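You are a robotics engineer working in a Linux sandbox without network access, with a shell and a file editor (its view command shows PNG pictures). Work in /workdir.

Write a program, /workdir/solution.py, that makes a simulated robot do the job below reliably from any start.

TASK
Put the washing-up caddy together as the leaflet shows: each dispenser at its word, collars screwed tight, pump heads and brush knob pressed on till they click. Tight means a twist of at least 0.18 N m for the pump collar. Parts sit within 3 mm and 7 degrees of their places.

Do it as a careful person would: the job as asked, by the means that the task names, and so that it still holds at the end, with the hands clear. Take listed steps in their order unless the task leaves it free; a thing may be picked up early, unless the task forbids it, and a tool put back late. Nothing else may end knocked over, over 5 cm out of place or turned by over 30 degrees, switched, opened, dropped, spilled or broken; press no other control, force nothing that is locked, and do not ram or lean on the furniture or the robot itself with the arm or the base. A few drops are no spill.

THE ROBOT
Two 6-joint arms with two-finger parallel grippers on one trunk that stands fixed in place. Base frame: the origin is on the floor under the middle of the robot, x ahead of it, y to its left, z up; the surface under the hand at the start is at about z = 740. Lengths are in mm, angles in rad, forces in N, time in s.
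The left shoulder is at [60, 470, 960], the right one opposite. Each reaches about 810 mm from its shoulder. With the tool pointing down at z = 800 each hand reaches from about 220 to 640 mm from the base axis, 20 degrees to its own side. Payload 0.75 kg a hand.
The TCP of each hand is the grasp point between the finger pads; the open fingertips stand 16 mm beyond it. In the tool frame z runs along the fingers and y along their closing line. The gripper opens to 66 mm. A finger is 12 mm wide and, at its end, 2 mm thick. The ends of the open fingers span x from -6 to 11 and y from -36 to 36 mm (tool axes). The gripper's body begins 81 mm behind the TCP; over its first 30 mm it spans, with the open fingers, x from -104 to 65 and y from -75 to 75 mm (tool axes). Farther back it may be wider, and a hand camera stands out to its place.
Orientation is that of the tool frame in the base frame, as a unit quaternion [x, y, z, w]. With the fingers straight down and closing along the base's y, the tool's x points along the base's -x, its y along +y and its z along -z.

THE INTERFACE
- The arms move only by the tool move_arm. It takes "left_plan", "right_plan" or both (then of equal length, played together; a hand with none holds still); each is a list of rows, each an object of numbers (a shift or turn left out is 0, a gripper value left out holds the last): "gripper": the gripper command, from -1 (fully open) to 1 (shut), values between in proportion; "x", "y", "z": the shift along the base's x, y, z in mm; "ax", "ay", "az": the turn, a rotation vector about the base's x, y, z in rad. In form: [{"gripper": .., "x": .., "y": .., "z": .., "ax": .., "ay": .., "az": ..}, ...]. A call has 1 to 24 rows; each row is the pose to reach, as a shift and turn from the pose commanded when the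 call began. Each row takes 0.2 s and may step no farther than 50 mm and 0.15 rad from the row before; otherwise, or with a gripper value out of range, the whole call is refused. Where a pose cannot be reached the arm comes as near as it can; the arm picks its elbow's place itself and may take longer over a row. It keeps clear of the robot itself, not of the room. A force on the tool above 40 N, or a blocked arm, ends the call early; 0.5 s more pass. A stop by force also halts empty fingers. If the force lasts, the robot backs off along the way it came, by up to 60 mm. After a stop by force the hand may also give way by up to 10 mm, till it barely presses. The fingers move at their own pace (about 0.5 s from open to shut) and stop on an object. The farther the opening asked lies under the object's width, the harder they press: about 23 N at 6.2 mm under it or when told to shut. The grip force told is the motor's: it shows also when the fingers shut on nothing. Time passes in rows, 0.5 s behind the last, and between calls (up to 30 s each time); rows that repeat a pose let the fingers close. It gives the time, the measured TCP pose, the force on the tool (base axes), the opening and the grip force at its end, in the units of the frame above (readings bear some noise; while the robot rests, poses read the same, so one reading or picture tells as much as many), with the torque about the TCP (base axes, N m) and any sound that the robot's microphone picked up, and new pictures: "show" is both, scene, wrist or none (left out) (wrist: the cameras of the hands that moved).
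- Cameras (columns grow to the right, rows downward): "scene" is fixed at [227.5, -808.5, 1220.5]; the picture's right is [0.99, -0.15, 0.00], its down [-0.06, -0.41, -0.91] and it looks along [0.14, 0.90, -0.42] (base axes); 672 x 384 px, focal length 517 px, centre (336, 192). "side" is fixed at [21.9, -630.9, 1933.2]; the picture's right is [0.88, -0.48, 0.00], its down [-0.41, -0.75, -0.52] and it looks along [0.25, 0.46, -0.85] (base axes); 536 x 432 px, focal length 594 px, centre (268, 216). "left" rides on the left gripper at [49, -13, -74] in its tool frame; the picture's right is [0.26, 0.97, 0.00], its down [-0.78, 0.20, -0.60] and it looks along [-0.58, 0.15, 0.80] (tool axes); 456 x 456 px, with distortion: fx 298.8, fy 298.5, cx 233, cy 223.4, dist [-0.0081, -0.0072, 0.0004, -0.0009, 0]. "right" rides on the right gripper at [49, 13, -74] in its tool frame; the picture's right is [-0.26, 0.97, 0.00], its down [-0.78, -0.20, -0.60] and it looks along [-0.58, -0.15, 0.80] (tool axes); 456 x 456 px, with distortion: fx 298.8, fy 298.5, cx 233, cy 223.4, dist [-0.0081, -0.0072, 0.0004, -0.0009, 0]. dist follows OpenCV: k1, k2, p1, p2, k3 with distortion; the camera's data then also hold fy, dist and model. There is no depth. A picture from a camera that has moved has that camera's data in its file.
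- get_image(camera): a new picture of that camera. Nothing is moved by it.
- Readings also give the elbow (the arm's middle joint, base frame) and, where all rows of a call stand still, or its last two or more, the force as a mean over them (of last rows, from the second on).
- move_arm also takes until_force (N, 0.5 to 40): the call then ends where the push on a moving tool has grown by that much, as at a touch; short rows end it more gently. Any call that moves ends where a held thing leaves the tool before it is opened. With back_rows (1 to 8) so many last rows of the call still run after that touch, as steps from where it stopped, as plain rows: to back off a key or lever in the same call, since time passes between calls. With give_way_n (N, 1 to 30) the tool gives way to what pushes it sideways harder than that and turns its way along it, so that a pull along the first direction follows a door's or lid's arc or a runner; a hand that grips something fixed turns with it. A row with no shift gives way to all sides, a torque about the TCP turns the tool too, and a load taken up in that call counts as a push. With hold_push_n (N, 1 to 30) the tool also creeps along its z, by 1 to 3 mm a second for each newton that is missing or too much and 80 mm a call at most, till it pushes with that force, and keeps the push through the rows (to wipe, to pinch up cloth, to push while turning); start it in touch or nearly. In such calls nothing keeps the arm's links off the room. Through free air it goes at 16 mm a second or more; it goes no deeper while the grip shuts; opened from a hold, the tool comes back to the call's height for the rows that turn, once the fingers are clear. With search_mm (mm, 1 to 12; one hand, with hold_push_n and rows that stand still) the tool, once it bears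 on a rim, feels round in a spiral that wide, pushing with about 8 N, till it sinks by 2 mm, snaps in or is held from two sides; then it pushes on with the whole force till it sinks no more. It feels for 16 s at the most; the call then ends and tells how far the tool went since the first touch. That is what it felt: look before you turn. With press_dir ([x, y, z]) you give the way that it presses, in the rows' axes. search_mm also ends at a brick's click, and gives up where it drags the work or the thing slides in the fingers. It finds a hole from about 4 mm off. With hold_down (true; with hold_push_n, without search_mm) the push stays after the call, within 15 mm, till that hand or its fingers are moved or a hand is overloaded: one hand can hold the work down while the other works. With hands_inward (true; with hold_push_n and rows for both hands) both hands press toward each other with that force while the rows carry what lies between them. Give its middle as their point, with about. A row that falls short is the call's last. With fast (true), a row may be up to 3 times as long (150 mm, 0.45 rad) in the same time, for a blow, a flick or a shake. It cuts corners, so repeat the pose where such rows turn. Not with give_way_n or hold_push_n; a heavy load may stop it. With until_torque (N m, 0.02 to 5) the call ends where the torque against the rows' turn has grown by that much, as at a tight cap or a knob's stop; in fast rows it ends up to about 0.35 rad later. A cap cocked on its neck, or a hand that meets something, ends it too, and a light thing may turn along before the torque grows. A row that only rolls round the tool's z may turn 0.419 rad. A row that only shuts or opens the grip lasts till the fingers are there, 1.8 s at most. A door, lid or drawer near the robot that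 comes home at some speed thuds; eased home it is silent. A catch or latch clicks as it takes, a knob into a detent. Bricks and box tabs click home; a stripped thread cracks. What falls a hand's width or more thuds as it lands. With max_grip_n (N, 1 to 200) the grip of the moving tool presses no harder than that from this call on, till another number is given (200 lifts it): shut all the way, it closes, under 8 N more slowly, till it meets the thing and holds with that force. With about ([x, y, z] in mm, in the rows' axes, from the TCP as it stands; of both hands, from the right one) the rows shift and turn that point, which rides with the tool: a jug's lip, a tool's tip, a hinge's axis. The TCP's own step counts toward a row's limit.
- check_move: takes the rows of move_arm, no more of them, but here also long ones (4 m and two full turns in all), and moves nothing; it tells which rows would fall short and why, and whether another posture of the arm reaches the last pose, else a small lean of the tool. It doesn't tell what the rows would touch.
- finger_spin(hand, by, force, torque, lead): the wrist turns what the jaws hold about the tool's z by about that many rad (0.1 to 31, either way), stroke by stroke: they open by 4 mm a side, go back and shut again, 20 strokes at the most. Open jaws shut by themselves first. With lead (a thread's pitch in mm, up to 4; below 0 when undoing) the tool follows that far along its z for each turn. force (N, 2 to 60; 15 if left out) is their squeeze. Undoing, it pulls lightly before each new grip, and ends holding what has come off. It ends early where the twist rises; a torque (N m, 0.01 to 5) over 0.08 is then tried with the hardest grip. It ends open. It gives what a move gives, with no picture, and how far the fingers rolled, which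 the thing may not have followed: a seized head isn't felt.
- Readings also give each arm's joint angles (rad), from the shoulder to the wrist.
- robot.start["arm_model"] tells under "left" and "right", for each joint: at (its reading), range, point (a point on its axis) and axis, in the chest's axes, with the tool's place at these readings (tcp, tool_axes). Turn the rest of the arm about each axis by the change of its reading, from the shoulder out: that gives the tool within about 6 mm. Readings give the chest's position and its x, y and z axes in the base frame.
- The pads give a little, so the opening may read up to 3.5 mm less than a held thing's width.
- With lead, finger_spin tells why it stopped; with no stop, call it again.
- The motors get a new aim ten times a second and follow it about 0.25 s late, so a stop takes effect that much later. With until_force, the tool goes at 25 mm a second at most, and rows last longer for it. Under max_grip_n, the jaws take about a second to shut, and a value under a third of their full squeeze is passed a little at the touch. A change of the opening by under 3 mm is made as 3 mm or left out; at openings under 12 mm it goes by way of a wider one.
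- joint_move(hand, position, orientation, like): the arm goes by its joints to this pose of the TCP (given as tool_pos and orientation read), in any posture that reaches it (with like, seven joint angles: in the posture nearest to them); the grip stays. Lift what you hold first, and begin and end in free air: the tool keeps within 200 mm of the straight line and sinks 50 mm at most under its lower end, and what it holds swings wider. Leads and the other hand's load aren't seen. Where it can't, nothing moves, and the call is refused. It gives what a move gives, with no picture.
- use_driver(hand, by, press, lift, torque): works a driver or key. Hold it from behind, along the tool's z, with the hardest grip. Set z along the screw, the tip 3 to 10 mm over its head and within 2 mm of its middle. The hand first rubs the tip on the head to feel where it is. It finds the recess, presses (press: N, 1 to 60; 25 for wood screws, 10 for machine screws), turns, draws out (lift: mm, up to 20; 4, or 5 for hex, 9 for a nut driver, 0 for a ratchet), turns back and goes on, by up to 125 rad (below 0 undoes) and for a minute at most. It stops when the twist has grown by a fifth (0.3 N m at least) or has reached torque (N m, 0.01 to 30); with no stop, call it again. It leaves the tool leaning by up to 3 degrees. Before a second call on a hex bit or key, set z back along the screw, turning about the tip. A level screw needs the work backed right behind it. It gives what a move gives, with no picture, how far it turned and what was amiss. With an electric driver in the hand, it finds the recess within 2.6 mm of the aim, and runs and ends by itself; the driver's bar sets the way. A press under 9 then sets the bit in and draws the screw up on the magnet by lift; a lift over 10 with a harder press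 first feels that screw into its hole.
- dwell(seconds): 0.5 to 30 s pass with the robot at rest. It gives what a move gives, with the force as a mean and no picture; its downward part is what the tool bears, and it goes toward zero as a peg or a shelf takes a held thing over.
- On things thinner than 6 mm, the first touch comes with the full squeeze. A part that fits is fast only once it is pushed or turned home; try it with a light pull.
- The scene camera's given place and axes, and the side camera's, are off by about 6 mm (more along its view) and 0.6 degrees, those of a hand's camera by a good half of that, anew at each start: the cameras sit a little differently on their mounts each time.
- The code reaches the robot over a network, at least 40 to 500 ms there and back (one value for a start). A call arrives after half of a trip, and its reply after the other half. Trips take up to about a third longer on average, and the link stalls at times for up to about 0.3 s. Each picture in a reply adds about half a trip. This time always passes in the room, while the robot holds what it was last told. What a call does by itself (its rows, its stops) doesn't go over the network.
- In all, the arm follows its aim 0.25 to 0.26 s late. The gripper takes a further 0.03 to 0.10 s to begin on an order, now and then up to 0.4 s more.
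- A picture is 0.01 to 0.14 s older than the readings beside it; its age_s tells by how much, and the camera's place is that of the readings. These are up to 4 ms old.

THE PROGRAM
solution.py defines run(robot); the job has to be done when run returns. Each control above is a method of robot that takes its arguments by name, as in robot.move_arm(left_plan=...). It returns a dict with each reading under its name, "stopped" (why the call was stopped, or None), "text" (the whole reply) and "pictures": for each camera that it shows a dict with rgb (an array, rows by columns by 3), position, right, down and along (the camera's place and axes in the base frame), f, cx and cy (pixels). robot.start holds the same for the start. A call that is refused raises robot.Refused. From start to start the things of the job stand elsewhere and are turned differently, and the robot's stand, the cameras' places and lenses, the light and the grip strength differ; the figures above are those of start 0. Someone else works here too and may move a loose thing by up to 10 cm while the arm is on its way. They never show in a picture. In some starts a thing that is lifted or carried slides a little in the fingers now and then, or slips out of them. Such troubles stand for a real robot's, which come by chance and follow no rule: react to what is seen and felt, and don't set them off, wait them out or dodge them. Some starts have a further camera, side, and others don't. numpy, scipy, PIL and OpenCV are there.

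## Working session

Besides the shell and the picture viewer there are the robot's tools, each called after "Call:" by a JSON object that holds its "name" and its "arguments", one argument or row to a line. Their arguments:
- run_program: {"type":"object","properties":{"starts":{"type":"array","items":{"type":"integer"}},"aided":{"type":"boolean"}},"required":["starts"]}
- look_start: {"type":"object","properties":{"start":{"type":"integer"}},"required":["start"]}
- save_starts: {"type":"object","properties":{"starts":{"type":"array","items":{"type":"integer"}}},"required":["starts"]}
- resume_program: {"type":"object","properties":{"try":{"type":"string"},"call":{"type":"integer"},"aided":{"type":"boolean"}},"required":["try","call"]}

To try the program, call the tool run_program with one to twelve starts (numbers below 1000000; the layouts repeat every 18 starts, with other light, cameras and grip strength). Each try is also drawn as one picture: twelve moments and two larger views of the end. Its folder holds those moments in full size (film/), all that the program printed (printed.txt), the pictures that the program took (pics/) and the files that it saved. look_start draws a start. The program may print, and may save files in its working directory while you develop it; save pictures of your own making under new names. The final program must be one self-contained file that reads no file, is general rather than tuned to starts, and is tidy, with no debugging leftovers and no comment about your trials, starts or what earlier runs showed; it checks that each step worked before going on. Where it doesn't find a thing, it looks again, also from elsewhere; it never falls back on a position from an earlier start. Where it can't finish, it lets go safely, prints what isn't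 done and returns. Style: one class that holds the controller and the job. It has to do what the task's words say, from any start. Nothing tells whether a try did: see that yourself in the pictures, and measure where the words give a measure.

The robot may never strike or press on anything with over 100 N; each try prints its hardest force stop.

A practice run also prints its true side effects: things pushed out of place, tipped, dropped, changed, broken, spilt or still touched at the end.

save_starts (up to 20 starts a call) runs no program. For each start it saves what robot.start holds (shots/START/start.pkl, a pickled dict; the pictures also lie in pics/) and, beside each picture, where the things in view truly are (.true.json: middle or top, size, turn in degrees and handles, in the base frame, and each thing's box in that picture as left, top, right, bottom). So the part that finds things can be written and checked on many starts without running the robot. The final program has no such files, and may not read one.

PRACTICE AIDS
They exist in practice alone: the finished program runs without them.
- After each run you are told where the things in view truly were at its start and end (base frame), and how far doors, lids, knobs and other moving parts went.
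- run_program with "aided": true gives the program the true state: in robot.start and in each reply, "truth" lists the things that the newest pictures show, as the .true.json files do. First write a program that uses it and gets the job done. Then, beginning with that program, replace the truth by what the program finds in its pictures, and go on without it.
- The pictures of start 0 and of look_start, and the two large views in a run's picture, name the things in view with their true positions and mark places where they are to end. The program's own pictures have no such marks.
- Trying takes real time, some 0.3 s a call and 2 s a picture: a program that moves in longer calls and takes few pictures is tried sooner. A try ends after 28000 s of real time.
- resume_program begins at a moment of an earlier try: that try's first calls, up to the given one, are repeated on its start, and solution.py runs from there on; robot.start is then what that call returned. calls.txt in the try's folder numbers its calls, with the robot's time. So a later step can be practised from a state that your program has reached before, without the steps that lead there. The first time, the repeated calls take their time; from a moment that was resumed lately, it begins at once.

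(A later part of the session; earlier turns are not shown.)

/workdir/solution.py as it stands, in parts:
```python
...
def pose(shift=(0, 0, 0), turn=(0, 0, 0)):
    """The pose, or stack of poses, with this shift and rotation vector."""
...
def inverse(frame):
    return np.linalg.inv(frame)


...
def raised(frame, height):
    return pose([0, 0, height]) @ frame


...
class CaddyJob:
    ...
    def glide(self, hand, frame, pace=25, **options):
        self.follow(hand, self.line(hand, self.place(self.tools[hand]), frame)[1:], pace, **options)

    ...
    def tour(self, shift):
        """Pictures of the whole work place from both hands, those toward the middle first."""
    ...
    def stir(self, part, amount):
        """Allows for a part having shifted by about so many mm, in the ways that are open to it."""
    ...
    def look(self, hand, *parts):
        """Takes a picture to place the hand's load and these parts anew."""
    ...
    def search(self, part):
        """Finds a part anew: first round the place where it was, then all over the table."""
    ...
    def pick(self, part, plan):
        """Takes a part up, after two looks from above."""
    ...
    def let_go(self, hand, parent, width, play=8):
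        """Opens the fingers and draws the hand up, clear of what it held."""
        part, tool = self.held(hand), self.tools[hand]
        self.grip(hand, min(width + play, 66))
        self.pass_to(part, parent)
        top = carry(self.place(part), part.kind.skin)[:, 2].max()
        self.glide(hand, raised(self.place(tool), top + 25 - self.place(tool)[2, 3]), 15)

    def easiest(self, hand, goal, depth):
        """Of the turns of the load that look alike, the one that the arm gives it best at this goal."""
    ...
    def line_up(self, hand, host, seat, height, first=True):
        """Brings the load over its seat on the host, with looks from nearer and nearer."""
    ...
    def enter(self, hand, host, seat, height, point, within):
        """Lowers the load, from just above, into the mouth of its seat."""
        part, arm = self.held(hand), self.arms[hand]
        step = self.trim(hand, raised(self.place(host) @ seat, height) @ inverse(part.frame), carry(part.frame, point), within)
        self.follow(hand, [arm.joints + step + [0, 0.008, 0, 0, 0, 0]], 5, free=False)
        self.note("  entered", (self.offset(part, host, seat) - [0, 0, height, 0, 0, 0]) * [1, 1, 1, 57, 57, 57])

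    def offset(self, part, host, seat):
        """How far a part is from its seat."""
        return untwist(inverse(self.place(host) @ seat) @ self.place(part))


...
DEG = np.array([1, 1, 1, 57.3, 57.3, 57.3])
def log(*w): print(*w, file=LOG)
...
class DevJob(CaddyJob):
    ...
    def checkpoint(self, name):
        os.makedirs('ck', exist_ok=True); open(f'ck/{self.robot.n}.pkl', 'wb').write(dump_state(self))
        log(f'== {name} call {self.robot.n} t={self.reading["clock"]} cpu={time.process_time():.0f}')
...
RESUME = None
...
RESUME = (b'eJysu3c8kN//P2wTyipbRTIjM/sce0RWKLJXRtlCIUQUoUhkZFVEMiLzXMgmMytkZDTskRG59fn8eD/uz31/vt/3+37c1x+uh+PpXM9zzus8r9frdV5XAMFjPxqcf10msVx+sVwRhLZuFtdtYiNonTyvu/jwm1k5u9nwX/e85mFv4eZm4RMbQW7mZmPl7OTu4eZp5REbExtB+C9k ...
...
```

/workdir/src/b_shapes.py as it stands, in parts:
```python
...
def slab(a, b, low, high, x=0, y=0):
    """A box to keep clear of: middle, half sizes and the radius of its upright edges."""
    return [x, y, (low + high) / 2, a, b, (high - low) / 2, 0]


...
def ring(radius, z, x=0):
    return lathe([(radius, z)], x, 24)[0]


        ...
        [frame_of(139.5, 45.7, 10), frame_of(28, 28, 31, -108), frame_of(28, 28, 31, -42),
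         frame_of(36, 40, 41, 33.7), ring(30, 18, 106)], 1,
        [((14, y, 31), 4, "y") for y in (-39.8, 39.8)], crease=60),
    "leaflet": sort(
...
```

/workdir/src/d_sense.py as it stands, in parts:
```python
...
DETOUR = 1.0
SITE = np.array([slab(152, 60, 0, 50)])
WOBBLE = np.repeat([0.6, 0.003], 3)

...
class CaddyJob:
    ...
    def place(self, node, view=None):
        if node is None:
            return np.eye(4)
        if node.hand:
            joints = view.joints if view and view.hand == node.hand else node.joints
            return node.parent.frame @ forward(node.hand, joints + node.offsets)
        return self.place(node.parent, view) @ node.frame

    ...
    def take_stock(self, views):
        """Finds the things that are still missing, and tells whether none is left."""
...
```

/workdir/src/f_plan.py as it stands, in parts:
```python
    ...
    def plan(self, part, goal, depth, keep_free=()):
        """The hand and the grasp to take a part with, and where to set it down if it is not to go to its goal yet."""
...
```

```bash
cd /workdir; cat src/e_move.py src/f_plan.py src/g_handle.py
```

```text
    # ------------------------------------------------------------ moving

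    def take(self, reading):
        self.reading = reading
        for hand, arm in self.arms.items():
            joints = read_joints(hand, reading)
            self.drift(hand, length(joints - arm.joints))
            arm.joints, arm.opening = joints, reading[hand + "_grip_width"]

    def send(self, hand, aims, opening=None, **options):
        """Plays one row for each aim of the joints, and gives the reason if the call was stopped."""
        arm = self.arms[hand]
        start, frames = forward(hand, arm.aim), forward(hand, np.array(aims))
        turns = Rotation.from_matrix(frames[:, :3, :3] @ start[:3, :3].T).as_rotvec()
        rows = [dict(zip(("x", "y", "z", "ax", "ay", "az"), map(float, row)))
                for row in np.c_[frames[:, :3, 3] - start[:3, 3], turns]]
        if opening is not None:
            rows[0]["gripper"] = float(np.clip(1 - opening / 33, -1, 1))
        self.take(self.robot.move_arm(**{hand + "_plan": rows}, **options))
        arm.aim = arm.joints - sag(hand, arm.joints) if self.reading["stopped"] else aims[-1]
        return self.reading["stopped"]

    def play(self, hand, aims, pace, opening=None, **options):
        """Runs through aims of the joints at so many mm a row, easing in and out."""
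        aims = np.array([self.arms[hand].aim, *aims])
        frames = forward(hand, aims)
        turns = Rotation.from_matrix(frames[1:, :3, :3] @ frames[:-1, :3, :3].swapaxes(1, 2)).magnitude()
        steps = np.maximum(length(np.diff(frames[:, :3, 3], axis=0)) / pace, turns / min(0.135, pace / 80))
        passed = np.r_[0, np.cumsum(steps)]
        ticks = np.arange(int(passed[-1]) + 3) + 0.5
        marks = np.cumsum(np.minimum(1, np.minimum(ticks / 1.5, ticks[::-1] / 2.5)))
        rows = np.array([np.interp(marks * passed[-1] / marks[-1], passed, column) for column in aims.T]).T
        for rows in np.array_split(rows, int(np.ceil(len(rows) / 22))):
            if self.send(hand, rows, opening, **options):
                raise Mishap(self.reading["stopped"])

    def follow(self, hand, postures, pace=45, opening=None, free=True):
        """Runs through postures, leading each joint by as much as weight and friction hold it back."""
        arm, aims = self.arms[hand], []
        lead = arm.aim + sag(hand, arm.joints) - arm.joints
        for here, there in zip([arm.joints, *postures], postures):
            way = np.linspace(here, there, int(abs(there - here).max() / 0.05) + 2)
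            moving = abs(there - here) > 2e-4
            lead = np.where(moving, FRICTION * np.sign(there - here), 0.3 * np.clip(lead, -FRICTION, FRICTION))
            aims += list(way - sag(hand, way) + lead)
        self.play(hand, aims, pace, opening)
        if free:
            arm.aim = arm.aim + LEARNING * np.clip(arm.joints - postures[-1], -0.03, 0.03)

    def postures(self, hand, frames):
        """The joint readings at which the tool truly has these poses; NaN where it cannot."""
        arm = self.arms[hand]
        joints = backward(hand, inverse(arm.parent.frame) @ frames @ inverse(self.tools[hand].frame)) - arm.offsets
        return np.where(((joints > JOINT_LOW) & (joints < JOINT_HIGH)).all(-1, keepdims=True), joints, np.nan)

    def posture(self, hand, frame):
        """The joint readings for a pose, with the tool leaning as little as it must to get there."""
        tip = frame[:3, 3]
        leans = np.arange(0, 0.7, 0.004)[:, None] * unit(np.cross(frame[:3, 2], tip - SHOULDER[hand]))
        joints = self.postures(hand, pose(tip, leans) @ pose(-tip) @ frame)
        joints = joints[~np.isnan(joints[:, 0])]
        if not len(joints):
            raise Mishap("out of reach")
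        return joints[0]

    def line(self, hand, start, end):
        """The postures along the straight way between two poses of the tool."""
        step = untwist(inverse(start) @ end)
        shares = np.linspace(0, 1, int(length(step[:3]) / 25) + 2)
        return [self.posture(hand, start @ twist(share * step)) for share in shares]

    def glide(self, hand, frame, pace=25, **options):
        self.follow(hand, self.line(hand, self.place(self.tools[hand]), frame)[1:], pace, **options)

    def miss(self, hand, frame, point):
        """The shift of a point on the tool and the turn that are lacking to a pose, and how the joints make them."""
        arm, here = self.arms[hand], self.place(self.tools[hand])
        slopes = jacobian(hand, arm.joints + arm.offsets, carry(inverse(arm.parent.frame) @ here, point))
        return np.r_[carry(frame, point) - carry(here, point), untwist(frame @ inverse(here))[3:]], slopes

    def home_in(self, hand, frame, within=2.5):
        """Mends what a move has left between the tool and its pose."""
        for _ in range(3):
            miss = self.miss(hand, frame, PAD)[0]
            if length(miss[:3]) < within and length(miss[3:]) < 0.025:
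                break
            self.follow(hand, [self.posture(hand, frame)], 15)

    def trim(self, hand, frame, point, within):
        """Sets the wrist so that the shoulder alone takes a point of the tool to its place; gives that last step.

        The wrist's joints have the least friction, and joints that are left at rest add no error.
        """
        arm = self.arms[hand]
        for remaining in range(8, -1, -1):
            miss, slopes = self.miss(hand, frame, point)
            step = np.zeros(6)
            step[[1, 3, 4]] = np.linalg.solve(slopes[:3, [1, 3, 4]], miss[:3])
            step[3:5] *= abs(step[3:5]) * length(slopes[:2, 3:5].T) > within
            if not (remaining and step[3:5].any()):
                return step * [0, 1, 0, 0, 0, 0]
            self.follow(hand, [arm.joints + step * [0, 0, 0, 1, 1, 0]], 15)

    def travel(self, hand, frame, opening=None):
        """Goes up, across and down to a pose, no higher than it must."""
        arm, here, load = self.arms[hand], self.place(self.tools[hand]), self.held(hand)
        if self.busy not in (hand, None):
            self.park(self.busy)
        self.busy = hand
        for height in np.arange(max(here[2, 3], frame[2, 3]), TABLE + 420, 20):
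            up = self.line(hand, here, raised(here, height - here[2, 3]))
            down = self.line(hand, raised(frame, height - frame[2, 3]), frame)
            across = np.linspace(up[-1], down[0], int(abs(down[0] - up[-1]).max() / 0.04) + 2)
            points = self.hand_points(hand, across, max(arm.opening, opening or 0), load)
            if self.clearance(*points, load).min() > 17:
                break
        else:
            raise Mishap("no free way")
        if height > here[2, 3] + 1:
            self.follow(hand, up[1:])
        self.follow(hand, down, opening=opening)

    def grip(self, hand, opening):
        self.send(hand, [self.arms[hand].aim], opening)

    def relax(self, hand):
        """Lets the arm rest where it is, pushing on nothing."""
        arm = self.arms[hand]
        self.play(hand, [arm.joints - sag(hand, arm.joints)], 25)

    def park(self, hand):
        self.travel(hand, pointing([290, 470 * SIDE[hand], 1030], 0))
        self.busy = None

    def snap(self, hand):
        """A picture from the hand's camera, taken at rest."""
        arm = self.arms[hand]
        self.send(hand, [arm.aim], show="wrist")
        return make_view(self.reading["pictures"][hand], hand, arm.joints, arm.opening)

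    def tour(self, shift):
        """Pictures of the whole work place from both hands, those toward the middle first."""
        views = {}
        for hand in HANDS:
            self.park(OTHER[hand])
            for index, (x, y, z, azimuth) in enumerate(SURVEY):
                frame = pointing(np.add([x, y * SIDE[hand], z], shift), azimuth * SIDE[hand])
                self.follow(hand, [self.posture(hand, frame)], opening=66)
                views[index, hand] = self.snap(hand)
        self.park(HANDS[-1])
        return [views[key] for key in sorted(views)]

    # ------------------------------------------------------------ planning

    def held(self, hand):
        return next((part for part in self.parts.values() if part.parent is self.tools[hand]), None)

    def hand_points(self, hand, joints, opening, load=None):
        """Points on the forearm, the gripper and its load in the room, and the room that each needs."""
        arm = self.arms[hand]
        frames = chain(hand, joints + arm.offsets)
        points, padding = hand_skin(opening)
        if load:
            points = np.r_[points, carry(load.frame, load.kind.skin)]
        forearm = np.linspace(frames[2][..., :3, 3], frames[4][..., :3, 3], 9, axis=-2)
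        points = np.concatenate([forearm, carry(frames[6], points)], -2)
        return carry(arm.parent.frame, points), np.r_[[42] * 9, padding, np.zeros(len(load.kind.skin) if load else 0)]

    def clearance(self, points, padding, *but):
        """The least room that the points have, for each posture; up to 30 mm."""
        room = np.minimum(points[..., 2] - TABLE + 5 - padding, 30)
        padding = np.broadcast_to(padding, room.shape)
        for part in self.known(*but):
            frame, shape = self.place(part), part.kind.shape
            near = length(points - carry(frame, shape.middle)) < shape.radius + 30 + padding
            gap = gaps(part.kind.towers, carry(inverse(frame), points[near])) - padding[near]
            room[near] = np.minimum(room[near], gap)
        return room.min(-1)

    def strain(self, hand, frames):
        """How awkward these poses of the tool are for the arm; infinite if out of reach."""
        joints = self.postures(hand, frames)
        margins = np.minimum(joints - JOINT_LOW, JOINT_HIGH - joints)
        strain = 3 * np.exp(-margins / 0.15).sum(-1) + 0.15 * joints[..., 3] ** 2 + 0.05 * joints[..., 5] ** 2
        return np.where(margins.min(-1) > 0.06, strain, np.inf)

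    def costs(self, hand, part, frames, opening, rise):
        """How hard it is to hold a part with these poses of the tool, coming from above."""
        costs = np.maximum(self.strain(hand, frames), self.strain(hand, raised(frames, rise)))
        costs += (np.arccos(np.clip(-frames[..., 2, 2], -1, 1)) / 0.9) ** 2
        able = np.isfinite(costs)
        if able.any():
            room = self.clearance(*self.hand_points(hand, self.postures(hand, frames[able]), opening), part)
            costs[able] += np.where(room > 0.5, 2.5 * np.exp(-room / 4), np.inf)
        return costs

    def grasp_costs(self, part, frame, rise, play=14):
        """The costs of all grasps on a part at this pose, by hand, grip, azimuth and tilt."""
        return np.array([[self.costs(hand, part, frame @ grasps, min(width + play, 66), rise)
                          for grasps, width in zip(part.kind.grasps, part.kind.widths)] for hand in HANDS])

    def room_at(self, part, cells, keep_free):
        """How much room a part would have round it at these places on the table."""
        points = np.c_[cells, np.full(len(cells), TABLE + 5)]
        things = [(other.kind.towers, self.place(other)) for other in self.known(part)] + keep_free
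        room = np.min([gaps(solids, carry(inverse(frame), points)) for solids, frame in things], 0)
        return room - length(part.kind.skin[:, :2]).max()

    def spots(self, part, keep_free):
        """A few free places on the table, among the parts, at which a part can be set down."""
        cells = FLOOR[::5, ::5].reshape(-1, 2)
        cells = cells[[cv2.pointPolygonTest(self.work_area, tuple(cell), False) > 0 for cell in cells]]
        room = self.room_at(part, cells, keep_free)
        reach = np.sort([length(cells - SHOULDER[hand][:2]) for hand in HANDS], 0)
        worth, spots = np.minimum(room, 40) - 0.3 * np.maximum(reach[0], 540) - 0.05 * np.maximum(reach[1], 600), []
        for cell in cells[room > 10][np.argsort(-worth[room > 10])]:
            if len(spots) < 8 and all(length(cell - spot[:2, 3]) > 70 for spot in spots):
                spots.append(pose([*cell, TABLE]))
        return spots

    def plan(self, part, goal, depth, keep_free=()):
        """The hand and the grasp to take a part with, and where to set it down if it is not to go to its goal yet."""
        kind = part.kind
        barred = np.where(kind.allowed, 0, np.inf)
        here = self.grasp_costs(part, self.place(part), 25 + self.depth_of(part)) + barred
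        there = self.grasp_costs(part, goal, depth + 25, 8)
        there = self.either_way(kind, there) + barred
        best, spot = here + there, None
        least = np.inf if keep_free else best.min()
        if least > DETOUR + there.min() + 0.3 and kind is not KINDS["pump"]:
            for frame in self.spots(part, list(keep_free)):
                between = self.grasp_costs(part, frame, 25)
                for k in range(ROUND):
                    first, second = here + np.roll(between, -k, 2), there + np.roll(between, -k, 2)
                    cost = first.min() + min(second.min(), 20) + DETOUR + length((frame - part.frame)[:2, 3]) / 1000
                    if cost < least:
                        least, best, spot = cost, first, frame @ spin(2, k * 2 * np.pi / ROUND)
        if least == np.inf:
            raise Mishap("no way to take the " + part.name)
        side, grip, azimuth, tilt = np.unravel_index(best.argmin(), best.shape)
        return Record(cost=least, hand=HANDS[side], grasp=kind.grasps[grip, azimuth, tilt], width=kind.widths[grip],
                      spot=spot, tilt=TILTS[tilt])

    @staticmethod
    def either_way(kind, costs):
        """The least costs over all the turns of a part that look alike."""
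        return np.min([np.roll(costs, -k, 2) for k in range(0, ROUND, ROUND // kind.turns)], 0)

    def depth_of(self, part):
        """How far a part has to be lifted to come free."""
        return 65 if part.kind is KINDS["pump"] else 0

    def choose_site(self):
        """Where the base is best worked on, and the parts that stand in the way there."""
        base = self.parts["base"]
        yaw = np.sign(heading(base.frame)) * np.pi / 2
        sites = []
        for x in range(390, 441, 10):
            for y in (-15, 0, 15):
                site = pose([x, y, TABLE], [0, 0, yaw])
                blocking = [part for part in self.known(base)
                            if gaps(SITE, carry(inverse(site) @ self.place(part), part.kind.skin)).min() < 0]
                fixed = sum(not part.kind.widths for part in blocking)
                sites.append((100 * fixed + len(blocking) + x / 30 + abs(y) / 50, site, blocking))
        return min(sites, key=lambda site: site[0])[1:]

    # ------------------------------------------------------------ looking closely

    def stir(self, part, amount):
        """Allows for a part having shifted by about so many mm, in the ways that are open to it."""
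        radius = max(part.kind.shape.radius, 30)
        swing = 0 if part.kind.turns == ROUND else 1 / radius
        if part.parent is None:
            self.loosen(part, amount * np.array([1, 1, 0.02, 0, 0, swing]))
        elif part.parent in self.tools.values():
            self.loosen(part, amount * np.array([1, 0.3, 1, 0.008, 0.025, 0.015]), pose(-PAD) @ part.frame)
        else:
            self.loosen(part, amount * np.array([1, 1, 1, 0.3 / radius, 0.3 / radius, swing]))

    def recognise(self, view, part, amounts=(0.2, 2, 6)):
        """Takes in a part that may have shifted, and tells whether it was seen; None if it is out of sight."""
        trials = []
        for amount in amounts:
            with self.supposing():
                self.stir(part, amount)
                fit = self.match(view, part)
            if fit:
                trials.append((fit.quality - 0.04 * len(trials), amount, fit))
                if fit.quality > 0.62:
                    break
        if not trials:
            return None
        _, amount, fit = max(trials, key=lambda trial: trial[0])
        self.note("  see", part.name, np.array([t[2].quality for t in trials]), fit.count, fit.motion * [1, 1, 1, 57, 57, 57])
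        if fit.quality > 0.35:
            self.stir(part, amount)
            self.correct(fit)
        return bool(fit.quality > 0.35)

    def look(self, hand, *parts):
        """Takes a picture to place the hand's load and these parts anew."""
        view, load = self.snap(hand), self.held(hand)
        for part in [load] * bool(load) + list(parts):
            if self.recognise(view, part) is False:
                raise Missing(part)
        for other in self.known(load, self.parts["leaflet"], *parts):
            if other.parent is None:
                self.stir(other, 0.2)
                self.register(view, other, 0.5)

    def search(self, part):
        """Finds a part anew: first round the place where it was, then all over the table."""
        place = self.place(part)[:3, 3]
        hand = min(HANDS, key=lambda hand: length(place - SHOULDER[hand]))
        ahead = unit((place - SHOULDER[hand]) * [1, 1, 0])
        part.found, part.parent, views = False, None, []
        for step, turn in ((-120, 0), (-30, 0.7), (50, 0), (-30, -0.7)):
            spot = [*(place + step * ahead)[:2], TABLE + 210]
            self.travel(hand, pointing(spot, np.arctan2(ahead[1], ahead[0]) + turn), 66)
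            views.append(self.snap(hand))
        self.review(views, self.known())
        if not self.find(part, views, self.planes(views, 1.2), length(FLOOR - place[:2]) < 170):
            raise Missing(part)

    # ------------------------------------------------------------ handling

    def pass_to(self, part, parent):
        """Lets a part ride on another parent from now on."""
        self.settle(part, inverse(self.place(parent)) @ self.place(part), parent, [0.5, 0.5, 0.5, 0.008, 0.008, 0.008])

    def pick(self, part, plan):
        """Takes a part up, after two looks from above."""
        hand, tool = plan.hand, self.tools[plan.hand]
        opening, depth = opening_for(plan.width), part.kind.skin[:, 2].max() - plan.grasp[2, 3] + 16

        def above(height):
            return raised(self.place(part) @ plan.grasp, height)

        self.stir(part, 1.5)
        self.travel(hand, above(depth + 45), opening)
        self.look(hand, part)
        self.glide(hand, above(depth + 5))
        self.look(hand, part)
        self.home_in(hand, above(depth + 5))
        self.glide(hand, above(0), 12, free=False)
        self.note("  grasp miss", untwist(inverse(above(0)) @ self.place(tool)) * [1, 1, 1, 57, 57, 57])
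        self.grip(hand, 0)
        self.note("  width", self.arms[hand].opening, plan.width, self.reading[hand + "_grip_force"])
        if not -4.5 < self.arms[hand].opening - plan.width < 3:
            raise Mishap(f"the {part.name} is not between the fingers")
        lift = 25 + self.depth_of(part)
        self.pass_to(part, tool)
        part.frame = pose([0, -(part.frame @ plan.grasp)[1, 3], 0]) @ part.frame
        self.stir(part, 1)
        self.glide(hand, raised(self.place(tool), lift), 15)

    def let_go(self, hand, parent, width, play=8):
        """Opens the fingers and draws the hand up, clear of what it held."""
        part, tool = self.held(hand), self.tools[hand]
        self.grip(hand, min(width + play, 66))
        self.pass_to(part, parent)
        top = carry(self.place(part), part.kind.skin)[:, 2].max()
        self.glide(hand, raised(self.place(tool), top + 25 - self.place(tool)[2, 3]), 15)

    def easiest(self, hand, goal, depth):
        """Of the turns of the load that look alike, the one that the arm gives it best at this goal."""
        part = self.held(hand)
        turns = spin(2, np.arange(0, 2 * np.pi, 2 * np.pi / part.kind.turns))
        costs = self.costs(hand, part, goal @ turns @ inverse(part.frame), self.arms[hand].opening + 6, depth + 20)
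        self.note("  easiest", costs.min())
        if costs.min() == np.inf:
            raise Mishap(f"the {part.name} can't be put there with this grasp")
        return turns[costs.argmin()]

    def set_down(self, hand, spot, width):
        """Stands the load on the table."""
        part = self.held(hand)
        self.look(hand)
        self.travel(hand, raised(spot, 20) @ inverse(part.frame))
        self.look(hand)
        self.home_in(hand, raised(spot, 20) @ inverse(part.frame), 4)
        self.glide(hand, raised(spot, -2) @ inverse(part.frame), 8, free=False)
        self.note("  down", untwist(inverse(spot) @ self.place(part)) * [1, 1, 1, 57, 57, 57])
        self.let_go(hand, None, width, 14)
        self.stand_at(part, part.frame, 2)
        self.look(hand, part)

    def line_up(self, hand, host, seat, height, first=True):
        """Brings the load over its seat on the host, with looks from nearer and nearer."""
        part = self.held(hand)

        def above(gap):
            return raised(self.place(host) @ seat, height + gap) @ inverse(part.frame)

        hosts = [host] if host.parent is None else [host.parent, host]
        if first:
            self.travel(hand, above(30))
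            self.look(hand, *hosts)
        self.glide(hand, above(5), 12)
        for _ in range(3):
            self.look(hand, *hosts)
            before = self.arms[hand].joints
            self.note("  off", untwist(inverse(raised(self.place(host) @ seat, height + 5)) @ self.place(part)) * [1, 1, 1, 57, 57, 57])
            self.home_in(hand, above(5))
            if before is self.arms[hand].joints:
                break

    def enter(self, hand, host, seat, height, point, within):
        """Lowers the load, from just above, into the mouth of its seat."""
        part, arm = self.held(hand), self.arms[hand]
        step = self.trim(hand, raised(self.place(host) @ seat, height) @ inverse(part.frame), carry(part.frame, point), within)
        self.follow(hand, [arm.joints + step + [0, 0.008, 0, 0, 0, 0]], 5, free=False)
        self.note("  entered", (self.offset(part, host, seat) - [0, 0, height, 0, 0, 0]) * [1, 1, 1, 57, 57, 57])

    def offset(self, part, host, seat):
        """How far a part is from its seat."""
        return untwist(inverse(self.place(host) @ seat) @ self.place(part))
```

```bash
cd /workdir; cat dev.py x2.py res.py build.sh lg.sh off.py show.py; cat t6.py; ls runs; ls runs/014_start0 | head -30
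```

```text
import pickle, time, traceback, os, sys, zlib, base64
np.set_printoptions(suppress=True, linewidth=220, precision=2)
LOG = open("log.txt", "a", buffering=1)
DEG = np.array([1, 1, 1, 57.3, 57.3, 57.3])
def log(*w): print(*w, file=LOG)
class Proxy:
    def __init__(s, robot, n=0):
        s.robot, s.start, s.Refused, s.calls, s.n = robot, robot.start, robot.Refused, [], n
        s.keep('start', {}, robot.start)
    def keep(s, name, kw, r):
        d = dict(r); d['call'] = (name, kw); d['wall'] = time.time(); d['cpu'] = time.process_time(); d['n'] = s.n
        d['pictures'] = {c: {k: v for k, v in p.items() if k != 'rgb'} for c, p in (r.get('pictures') or {}).items()}
        s.calls.append(d)
        extra = [l for l in r.get('text', '').split('\n') if not l.startswith(('left', 'right', 'chest', 'clock'))]
        if extra and name != 'start' or r.get('stopped'): log('  !!', s.n, name, r.get('stopped'), extra)
    def __getattr__(s, name):
        def call(**kw):
            r = getattr(s.robot, name)(**kw); s.n += 1; s.keep(name, kw, r); return r
        return call
def dump_state(J):
    nodes = []
    for n in J.nodes:
        d = {k: v for k, v in vars(n).items() if k not in ('kind', 'parent', 'slot', 'tint')}
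        d['parent'] = J.nodes.index(n.parent) if n.parent else None
        nodes.append(d)
    rest = {k: v for k, v in vars(J).items() if k in ('busy', 'work_area', 'spread', 'done', 'memo')}
    return zlib.compress(pickle.dumps((nodes, rest, getattr(J.robot, 'n', 0))))
def load_state(J, blob):
    nodes, rest, n = pickle.loads(zlib.decompress(blob))
    for node, d in zip(J.nodes, nodes):
        vars(node).update(d); node.parent = J.nodes[d['parent']] if d['parent'] is not None else None
    vars(J).update(rest)
    return n
class DevJob(CaddyJob):
    def note(self, *w): log(*w)
    def snap(self, hand):
        v = CaddyJob.snap(self, hand)
        os.makedirs('st', exist_ok=True); open(f'st/{self.robot.n}.pkl', 'wb').write(dump_state(self))
        log(f' snap {self.robot.n} {hand}')
        return v
    def send(self, hand, aims, opening=None, **options):
        r = CaddyJob.send(self, hand, aims, opening, **options)
        self.robot.calls[-1]['aim'] = np.array(aims[-1]); self.robot.calls[-1]['hand'] = hand
        return r
    def follow(self, hand, postures, pace=45, opening=None, free=True):
        q0 = self.arms[hand].joints
        CaddyJob.follow(self, hand, postures, pace, opening, free)
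        q = self.arms[hand].joints
        self.robot.calls[-1]['follow'] = (q0, postures[-1], q, free)
        if VERBOSE: log(f'   f{self.robot.n} step', np.round(1000 * (postures[-1] - q0)).astype(int), 'err', np.round(1000 * (q - postures[-1]), 1), (forward(hand, q) - forward(hand, postures[-1]))[:3, 3])
    def checkpoint(self, name):
        os.makedirs('ck', exist_ok=True); open(f'ck/{self.robot.n}.pkl', 'wb').write(dump_state(self))
        log(f'== {name} call {self.robot.n} t={self.reading["clock"]} cpu={time.process_time():.0f}')
VERBOSE = False
RESUME = None
def begin(robot):
    P = Proxy(robot)
    if RESUME:
        first = pickle.loads(zlib.decompress(base64.b64decode(RESUME[1])))
        P.start = first
        J = DevJob(P); P.n = load_state(J, base64.b64decode(RESUME[0])); J.reading = robot.start
    else:
        J = DevJob(P)
    return J
def run(robot):
    J = begin(robot)
    try:
        experiment(J)
    except Exception:
        log(traceback.format_exc()); print(traceback.format_exc()[-600:])
    pickle.dump(J.robot.calls, open('log.pkl', 'wb'))
VERBOSE = False
def retry(J, f):
    for _ in range(3):
        try: return f()
        except Missing as e:
            log('MISSING', e); J.search(e.part)
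def experiment(J):
    if not RESUME:
        assert J.take_stock(J.tour(np.array([0, 50, 0])))
        J.checkpoint('survey')
    base = J.parts['base']
    site, blocking = J.choose_site(); log(site[:2, 3], [p.name for p in blocking])
    for p in blocking:
        def f():
            P = J.plan(p, site @ pose([0, 0, 100]), 20, [(SITE, site)]); log(p.name, P.hand, P.tilt, P.spot[:2, 3])
            J.pick(p, P); J.set_down(P.hand, P.spot, P.width)
        retry(J, f)
        J.checkpoint('cleared')
    def f():
        P = J.plan(base, site, 0); log(P.hand, P.tilt)
        J.pick(base, P); J.set_down(P.hand, site, P.width)
    retry(J, f)
    J.checkpoint('base')
    for n, x in (('DISH dispenser', -108.1), ('HANDS dispenser', -42.1)):
      def f():
        p = J.parts[n]; seat = pose([x, 0, 10.3])
        P = J.plan(p, J.place(base) @ seat, 21); log(n, P.hand, P.tilt, P.width, P.spot)
        J.pick(p, P); J.look(P.hand)
        seat = seat @ J.easiest(P.hand, J.place(base) @ seat, 21)
        J.line_up(P.hand, base, seat, 21)
        J.enter(P.hand, base, seat, 19, [0, 0, 0], 0.6)
        J.glide(P.hand, raised(J.place(base) @ seat, -2) @ inverse(p.frame), 8, free=False)
        log('seated', J.offset(p, base, seat) * DEG)
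        J.let_go(P.hand, base, P.width)
        J.stir(p, 1); J.look(P.hand, base, p); log('after', J.offset(p, base, seat) * DEG)
        J.checkpoint(n)
      retry(J, f)
# usage: python res.py RUN CALL extra.py  -> solution.py that resumes there
import sys,os,pickle,zlib,base64,glob
run,call,extra=sys.argv[1:4]
f=[p for d in('ck','st') for p in glob.glob(f'runs/{run}/{d}/{call}.pkl')][0]
s=run.split('start')[1]
first=next(L for L in (pickle.load(open(p,'rb'))[0] for p in sorted(glob.glob(f'runs/*_start{s}/log.pkl'),reverse=True)) if L['clock']<0.5)
first={k:v for k,v in first.items() if k!='truth'}
first['pictures']={c:{k:v for k,v in p.items() if k!='rgb'} for c,p in first['pictures'].items()}
open('_resume.py','w').write(f"RESUME = ({base64.b64encode(open(f,'rb').read())!r}, {base64.b64encode(zlib.compress(pickle.dumps(first)))!r})\n")
os.system(f'./build.sh solution.py dev.py _resume.py {extra}')
#!/bin/sh
# usage: build.sh out [extra...]
cd /workdir; out=$1; shift
cat src/[a-z]_*.py "$@" > $out
#!/bin/sh
cut -c1-${3:-160} /workdir/runs/$1/log.txt | grep -v "^    [a-zA-Z~^]" | tail -${2:-60}
import numpy as np, cv2, os, time, importlib, sys, tools
os.system('./build.sh job.py')
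from job import *
np.set_printoptions(suppress=True,linewidth=200,precision=2)
def setup(run,tags=('survey',),cls=None):
    L=tools.load(run)
    J=(cls or CaddyJob)(Record(start=L[0]))
    V=[]
    for r in L[1:]:
        for c,p in (r.get('pictures') or {}).items():
            if c in HANDS and (tags is None or r['tag'].startswith(tags)):
                v=make_view(p,c,read_joints(c,r),r[c+'_grip_width']); v.rgb=p['rgb']; v.tag=r['tag']; V.append(v)
    T={}
    for r in L:
        for t in r.get('truth') or []: T.setdefault((t['name'],tuple(t['centre'])),t)
    return J,V,list(T.values())
def overlay(J,v,k=2,extra=()):
    im=cv2.resize(v.rgb,None,fx=k,fy=k,interpolation=cv2.INTER_CUBIC)
    sc=J.screens(v)+list(extra)
    for it in sc:
        for p in trace(v,*it,sc,3).pixels: cv2.circle(im,tuple(np.round(((p+.5)*k-.5)*16).astype(int)),12,(255,0,255),-1,cv2.LINE_AA,4)
    return im
KN={'caddy base':'base','dish soap dispenser':'bottle','hand soap dispenser':'bottle','soap pump':'pump','pump collar':'collar','pump head':'head','drain grid':'grid','pumice block':'bar','laundry soap bar':'bar','brush dish':'dish','brush head':'brush','brush knob':'knob','pump block':'block'}
def tframe(t):
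    f=pose([*t['centre'][:2],TABLE],[0,0,np.radians(t['yaw'])])
    if t['name']=='pump head': f=f@pose([0,12,0])
    if t['name']=='soap pump': f=raised(f,t['foot_top_z'][1]-35-TABLE)
    return f
import glob
def replies(run):
    L=tools.load(run); F=[f for f in sorted(glob.glob(f'runs/{run}/pics/*.png')) if not os.path.basename(f).startswith('000')]
    k=0
    for r in L[1:]:
        for c,p in r['pictures'].items():
            assert F[k].endswith(c+'.png'),(F[k],c); p['file']=F[k]; k+=1
    return L
def viewof(r,c):
    p=r['pictures'][c]; rgb=tools.rd(p['file']); v=make_view(dict(p,rgb=rgb),c,read_joints(c,r),r[c+'_grip_width']); v.rgb=rgb; return v
def survey_views(run,cls=None):
    L=replies(run); J=(cls or CaddyJob)(Record(start=L[0]))
    V=[viewof(r,c) for r in L[1:] for c in r['pictures']][:14]
    V=[V[i+k] for i in range(7) for k in (0,7)]
    T={}
    for r in L[:32]:
        for t in r.get('truth') or []: T.setdefault((t['name'],tuple(t['centre'])),t)
    return J,V,list(T.values())
def gauge(J,T):
    P=[];Q=[]
    for n,p in J.parts.items():
        ts=[tframe(t)[:3,3] for t in T if KN.get(t['name'])==PARTS[n][0]]
        if ts and p.found:
            x=J.place(p)[:3,3]; t=min(ts,key=lambda t:length(t-x))
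            if length(t-x)<25: P.append(x[0]+1j*x[1]); Q.append(t[0]+1j*t[1])
    P,Q=np.array(P),np.array(Q); r=((Q-Q.mean())*np.conj(P-P.mean())).sum(); r/=abs(r); t=Q.mean()-r*P.mean()
    return pose([t.real,t.imag,0],[0,0,np.angle(r)])
LEAF={0:(664,-23,4),1:(626,111,0),10:(683,89,1),11:(667,-112,0),14:(721,122,3),16:(725,-6,-3),2:(635,10,-1),3:(678,-74,0),4:(638,22,3),5:(632,-85,-2),6:(680,-103,0),8:(680,-34,2),9:(687,17,0),7:(652,20,0),12:(682,10,0),17:(680,160,3),13:(670,0,0),15:(670,0,0)}
TN={'caddy base':['base'],'dish soap dispenser':['DISH dispenser'],'hand soap dispenser':['HANDS dispenser'],'soap pump':['first pump','second pump'],'pump collar':['first collar','second collar'],'pump head':['first head','second head'],'drain grid':['grid'],'pumice block':['pumice'],'laundry soap bar':['soap'],'brush dish':['dish'],'brush head':['brush'],'brush knob':['knob'],'pump block':['pump block']}
def ideal(s,cls=None):
    J=(cls or CaddyJob)(Record(start=tools.start(s)))
    T=tools.truth(s)
    for f in glob.glob(f'runs/011_start{s}/log.pkl'):
        T=T+[t for r in pickle.load(open(f,'rb')) for t in r.get('truth') or []]
    seen=[]
    for t in T:
        if (t['name'],t['centre']) in seen: continue
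        seen.append((t['name'],t['centre']))
        for n in TN.get(t['name'],[]):
            if not J.parts[n].found: J.parts[n].frame=tframe(t); J.parts[n].found=True; break
    x,y,a=LEAF[s]; J.stand_at(J.parts['leaflet'],pose([x,y,740],[0,0,np.radians(a)]),1)
    J.outline_work_area()
    return J
import pickle
import pickle, zlib
def load_state(J, blob):
    nodes, rest, n = pickle.loads(zlib.decompress(blob))
    for node, d in zip(J.nodes, nodes):
        vars(node).update(d); node.parent = J.nodes[d['parent']] if d['parent'] is not None else None
    vars(J).update(rest)
class Loud(CaddyJob):
    def note(self,*w): print(*w)
def runlog(run):
    L=tools.load(run); F=sorted(f for f in glob.glob(f'runs/{run}/pics/*.png'))
    R={r['n']:r for r in L}
    P=[(c,p) for r in L[1:] for c,p in r['pictures'].items()]
    for (c,p),f in zip(P,F[len(F)-len(P):]):
        assert f.endswith(c+'.png'),(f,c); p['file']=f
    return R
def state(run,n,R=None,cls=Loud):
    R=R or runlog(run); s=int(run.split('start')[1])
    first=next(L for L in (pickle.load(open(p,'rb'))[0] for p in sorted(glob.glob(f'runs/*_start{s}/log.pkl'),reverse=True)) if L['clock']<0.5)
    J=cls(Record(start=first))
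    f=[p for d in('st','ck') for p in glob.glob(f'runs/{run}/{d}/{n}.pkl')][0]
    load_state(J,open(f,'rb').read()); J.reading=R[n]
    c=[c for c in R[n]['pictures']]
    return J,(viewof(R[n],c[0]) if c else None)
def redo(J,v,*names):
    J.snap=lambda h:v
    J.look(v.hand,*[J.parts[n] for n in names])
# usage: show.py RUN n1[:focus,focus] n2 ...   raw crop and overlay (state as it was after the look)
from off import *
run=sys.argv[1]; R=runlog(run); ims=[]; opts=dict(a.split('=') for a in sys.argv[2:] if '=' in a)
k=float(opts.get('k',2)); x0,y0,x1,y1=eval(opts.get('box','90,60,370,340')); raw=int(opts.get('raw',0))
for a in sys.argv[2:]:
    if '=' in a: continue
    n,_,f=a.partition(':'); J,v=state(run,int(n),R); print(n)
    try: redo(J,v,*[x for x in f.split(',') if x])
    except Mishap as e: print(e)
    sl=np.s_[int(y0*k):int(y1*k),int(x0*k):int(x1*k)]
    if raw: ims.append(cv2.resize(v.rgb,None,fx=k,fy=k,interpolation=cv2.INTER_CUBIC)[sl])
    if raw<2: ims.append(overlay(J,v,k)[sl])
tools.mont(ims,int(opts.get('cols',3)),'v/a.png'); print('ok')
from off import *
from multiprocessing import Pool
STEPS=[('DISH dispenser','base',(-108.1,0,10),21),('HANDS dispenser','base',(-42.1,0,10),21),('first pump','DISH dispenser',(0,0,108),100),('second pump','HANDS dispenser',(0,0,108),100),
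('first collar','DISH dispenser',(0,0,98),47),('second collar','HANDS dispenser',(0,0,98),47),('first head','base',(-108.1,0,137),10),('second head','base',(-42.1,0,137),10),('grid','base',(33.65,0,10),31),('pumice','base',(14.6,0,15.6),36),('soap','base',(52.7,0,15.6),36),('dish','base',(105.8,0,10),8),('brush','base',(105.8,0,16.7),18),('knob','base',(105.8,0,51.5),13)]
def one(s):
    J=ideal(s); t0=time.time(); base=J.parts['base']
    site,bl=J.choose_site(); out=f'{s:2d} site {site[:2,3]} clear:'
    for p in bl:
        n,par,xyz,d=next(t for t in STEPS if t[0]==p.name)
        try:
            P=J.plan(p,site@pose([xyz[0] if par=='base' else -75,0,xyz[2]]),d,[(SITE,site)]); p.frame=P.spot; out+=f' {n.split()[-1][:3]}:{P.hand[0]}{np.degrees(P.tilt):.0f}({P.cost:.1f})'
        except Mishap: out+=' '+n+' FAIL'
    out+='\n   '
    for n,par,xyz,d in [('base',None,0,0)]+STEPS:
        p=J.parts[n]
        if not p.found: out+=' '+n[:2]+'?'; continue
        goal=J.place(J.parts[par])@pose(xyz) if par else site
        try:
            P=J.plan(p,goal,d); out+=f' {n.split()[-1][:3]}:{P.hand[0]}{np.degrees(P.tilt):.0f}'
            if P.spot is not None:
                p.frame=P.spot; Q=J.plan(p,goal,d); out+=f'>{Q.hand[0]}{np.degrees(Q.tilt):.0f}'+('!' if Q.spot is not None else '')
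            out+=f'({P.cost:.1f})'
        except Mishap: out+=' '+n+' FAIL'
        p.frame=goal
    return out+f' {time.time()-t0:.0f}s'
for o in Pool(2).imap(one,range(18)): print(o,flush=True)
002_start10
003_start0
004_start0
004_start3
004_start7
005_start12
005_start17
005_start7
005_start8
006_start3
006_start6
007_start3
007_start6
008_start3
009_start3
010_start0
011_start1
011_start10
011_start11
011_start14
011_start16
011_start2
011_start3
011_start4
011_start5
011_start6
011_start8
011_start9
012_start0
013_start0
014_start0
calls.txt
ck
film
film.png
log.pkl
log.txt
pics
printed.txt
solution.py
st
```

View /workdir/start0/pics/000_scene.png

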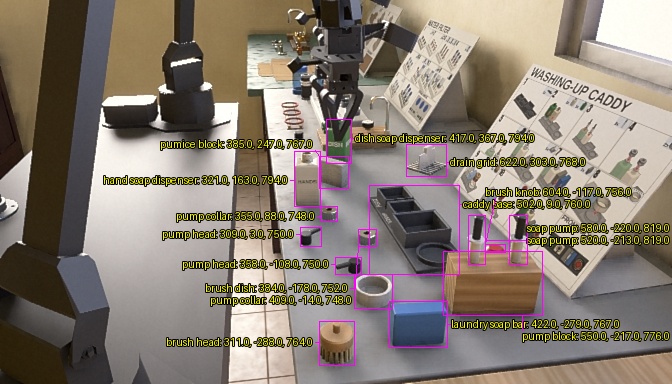

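View /workdir/start0/pics/000_side.png

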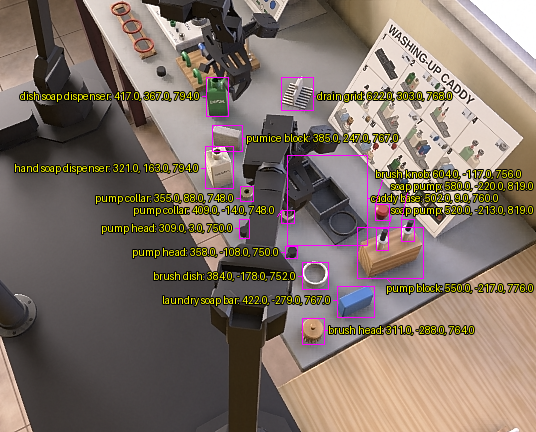

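```bash
cd /workdir; python - <<'E'
import re
s=open('src/b_shapes.py').read()
s=s.replace(''' ring(30, 18, 106)], 1,
        [((14, y, 31), 4, "y") for y in (-39.8, 39.8)], crease=60),''',''' ring(30, 18, 106)], 1, crease=60),''')
open('src/b_shapes.py','w').write(s)
s=open('src/f_plan.py').read()
s=s[:s.index('\n    def choose_site')]
open('src/f_plan.py','w').write(s)
s=open('src/d_sense.py').read()
s=s.replace('SITE = np.array([slab(152, 60, 0, 50)])\n','')
open('src/d_sense.py','w').write(s)
E
cat > x3.py <<'E'
VERBOSE = True
def retry(J, f):
    for _ in range(3):
        try: return f()
        except Missing as e:
            log('MISSING', e); J.search(e.part)
def experiment(J):
    if not RESUME:
        assert J.take_stock(J.tour(np.array([0, 50, 0])))
        J.checkpoint('survey')
    base = J.parts['base']
    for n, x in (('DISH dispenser', -108.1), ('HANDS dispenser', -42.1)):
      def f():
        p = J.parts[n]; seat = pose([x, 0, 10.3])
        P = J.plan(p, J.place(base) @ seat, 21); log(n, P.hand, P.tilt, P.width, P.spot)
        J.pick(p, P); J.look(P.hand)
        seat = seat @ J.easiest(P.hand, J.place(base) @ seat, 21)
        J.line_up(P.hand, base, seat, 21)
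        J.checkpoint('lined up')
        J.enter(P.hand, base, seat, 19, [0, 0, 0], 0.6)
        J.glide(P.hand, raised(J.place(base) @ seat, -2) @ inverse(p.frame), 8, free=False)
        log('seated', J.offset(p, base, seat) * DEG)
        J.let_go(P.hand, base, P.width)
        J.stir(p, 1); J.look(P.hand, base, p); log('after', J.offset(p, base, seat) * DEG)
        J.checkpoint(n)
      retry(J, f)
E
python res.py 013_start0 34 x3.py; ls -la solution.py; cat tools.py | head -40
```

```text
-rw-r--r-- 1 agent agent 242561 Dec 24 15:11 solution.py
import numpy as np, cv2, json, pickle, glob, os
from PIL import Image
def mont(ims, cols, out, scale=1):
    ims=[cv2.resize(i,None,fx=scale,fy=scale,interpolation=cv2.INTER_CUBIC if scale>1 else cv2.INTER_AREA) for i in ims]
    h=max(i.shape[0] for i in ims); w=max(i.shape[1] for i in ims)
    rows=(len(ims)+cols-1)//cols
    M=np.zeros((rows*h,cols*w,3),np.uint8)
    for k,i in enumerate(ims):
        r,c=divmod(k,cols); M[r*h:r*h+i.shape[0],c*w:c*w+i.shape[1]]=i
    Image.fromarray(M).save(out)
def rd(p): return np.array(Image.open(p).convert('RGB'))
def truth(s):
    T={}
    for p in glob.glob(f'shots/{s}/pics/000_*.true.json'):
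        for t in json.load(open(p))['things']:
            T.setdefault((t['name'],tuple(t['centre'])),t)
    return [T[k] for k in sorted(T)]
def ray(c,u,v):
    d=np.array(c['right'])*(u-c['cx'])/c['f']+np.array(c['down'])*(v-c['cy'])/c['f']+np.array(c['along'])
    return np.array(c['position']),d/np.linalg.norm(d)
def tri(rs):
    A=np.zeros((3,3));b=np.zeros(3)
    for o,d in rs:
        M=np.eye(3)-np.outer(d,d);A+=M;b+=M@o
    return np.linalg.solve(A,b)
def onz(c,u,v,z):
    o,d=ray(c,u,v); return o+d*(z-o[2])/d[2]
def start(s): return pickle.load(open(f'shots/{s}/start.pkl','rb'))
def load(run):
    return pickle.load(open(f'runs/{run}/log.pkl','rb'))
def pics(run,tag=None):
    out=[]
    for i,r in enumerate(load(run)):
        for c,p in (r.get('pictures') or {}).items():
            if c in('left','right') and (tag is None or r['tag'].startswith(tag)): out.append((i,c,p,r))
    return out
```

Call:
{"name": "resume_program", "arguments": {
  "try": "013_start0",
  "call": 34,
  "aided": true
}}

```text
start 0: the program ran to its end; ended at 144 s after 45 calls; force stops 0; side effects: none; picture: runs/015_start0/film.png
truly, at the start (base frame, mm): caddy base middle [502.0, 9.0, 760.0], turned -86.0 degrees; dish soap dispenser middle [417.0, 367.0, 794.0], turned -117.0 degrees; soap pump middle [520.0, -213.0, 819.0], turned -97.0 degrees; hand soap dispenser middle [321.0, 163.0, 794.0], turned -7.0 degrees; soap pump middle [580.0, -220.0, 819.0], turned -97.0 degrees; drain grid middle [622.0, 303.0, 768.0], turned 131.0 degrees; pumice block middle [385.0, 247.0, 767.0], turned 45.0 degrees; laundry soap bar middle [422.0, -279.0, 767.0], turned 87.0 degrees; brush dish middle [384.0, -178.0, 752.0], turned -21.0 degrees; brush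 head middle [311.0, -288.0, 764.0], turned -139.0 degrees; pump collar middle [409.0, -14.0, 748.0], turned -70.0 degrees; pump head middle [309.0, 3.0, 750.0], turned 125.0 degrees; pump collar middle [355.0, 88.0, 748.0], turned -33.0 degrees; pump head middle [358.0, -108.0, 750.0], turned -72.0 degrees; brush knob middle [604.0, -117.0, 756.0], turned 68.0 degrees; pump block middle [550.0, -217.0, 776.0], turned -97.0 degrees
truly, at the end (base frame, mm): caddy base middle [502.0, 9.0, 760.0], turned -86.0 degrees; dish soap dispenser middle [494.0, 117.0, 804.0], turned -176.0 degrees; soap pump middle [520.0, -213.0, 819.0], turned -97.0 degrees; hand soap dispenser middle [499.0, 51.0, 804.0], turned 4.0 degrees; soap pump middle [580.0, -220.0, 819.0], turned -97.0 degrees; drain grid middle [622.0, 303.0, 768.0], turned 131.0 degrees; pumice block middle [385.0, 247.0, 767.0], turned 45.0 degrees; laundry soap bar middle [422.0, -279.0, 767.0], turned 87.0 degrees; brush dish middle [384.0, -178.0, 752.0], turned -21.0 degrees; brush head middle [311.0, -288.0, 764.0], turned -139.0 degrees; pump collar middle [409.0, -14.0, 748.0], turned -70.0 degrees; pump head middle [309.0, 3.0, 750.0], turned 125.0 degrees; pump collar middle [355.0, 88.0, 748.0], turned -33.0 degrees; pump head middle [358.0, -108.0, 750.0], turned -72.0 degrees; brush knob middle [604.0, -117.0, 756.0], turned 68.0 degrees; washing-up caddy leaflet middle [758.0, -12.0, 873.0], turned -86.0 degrees
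```

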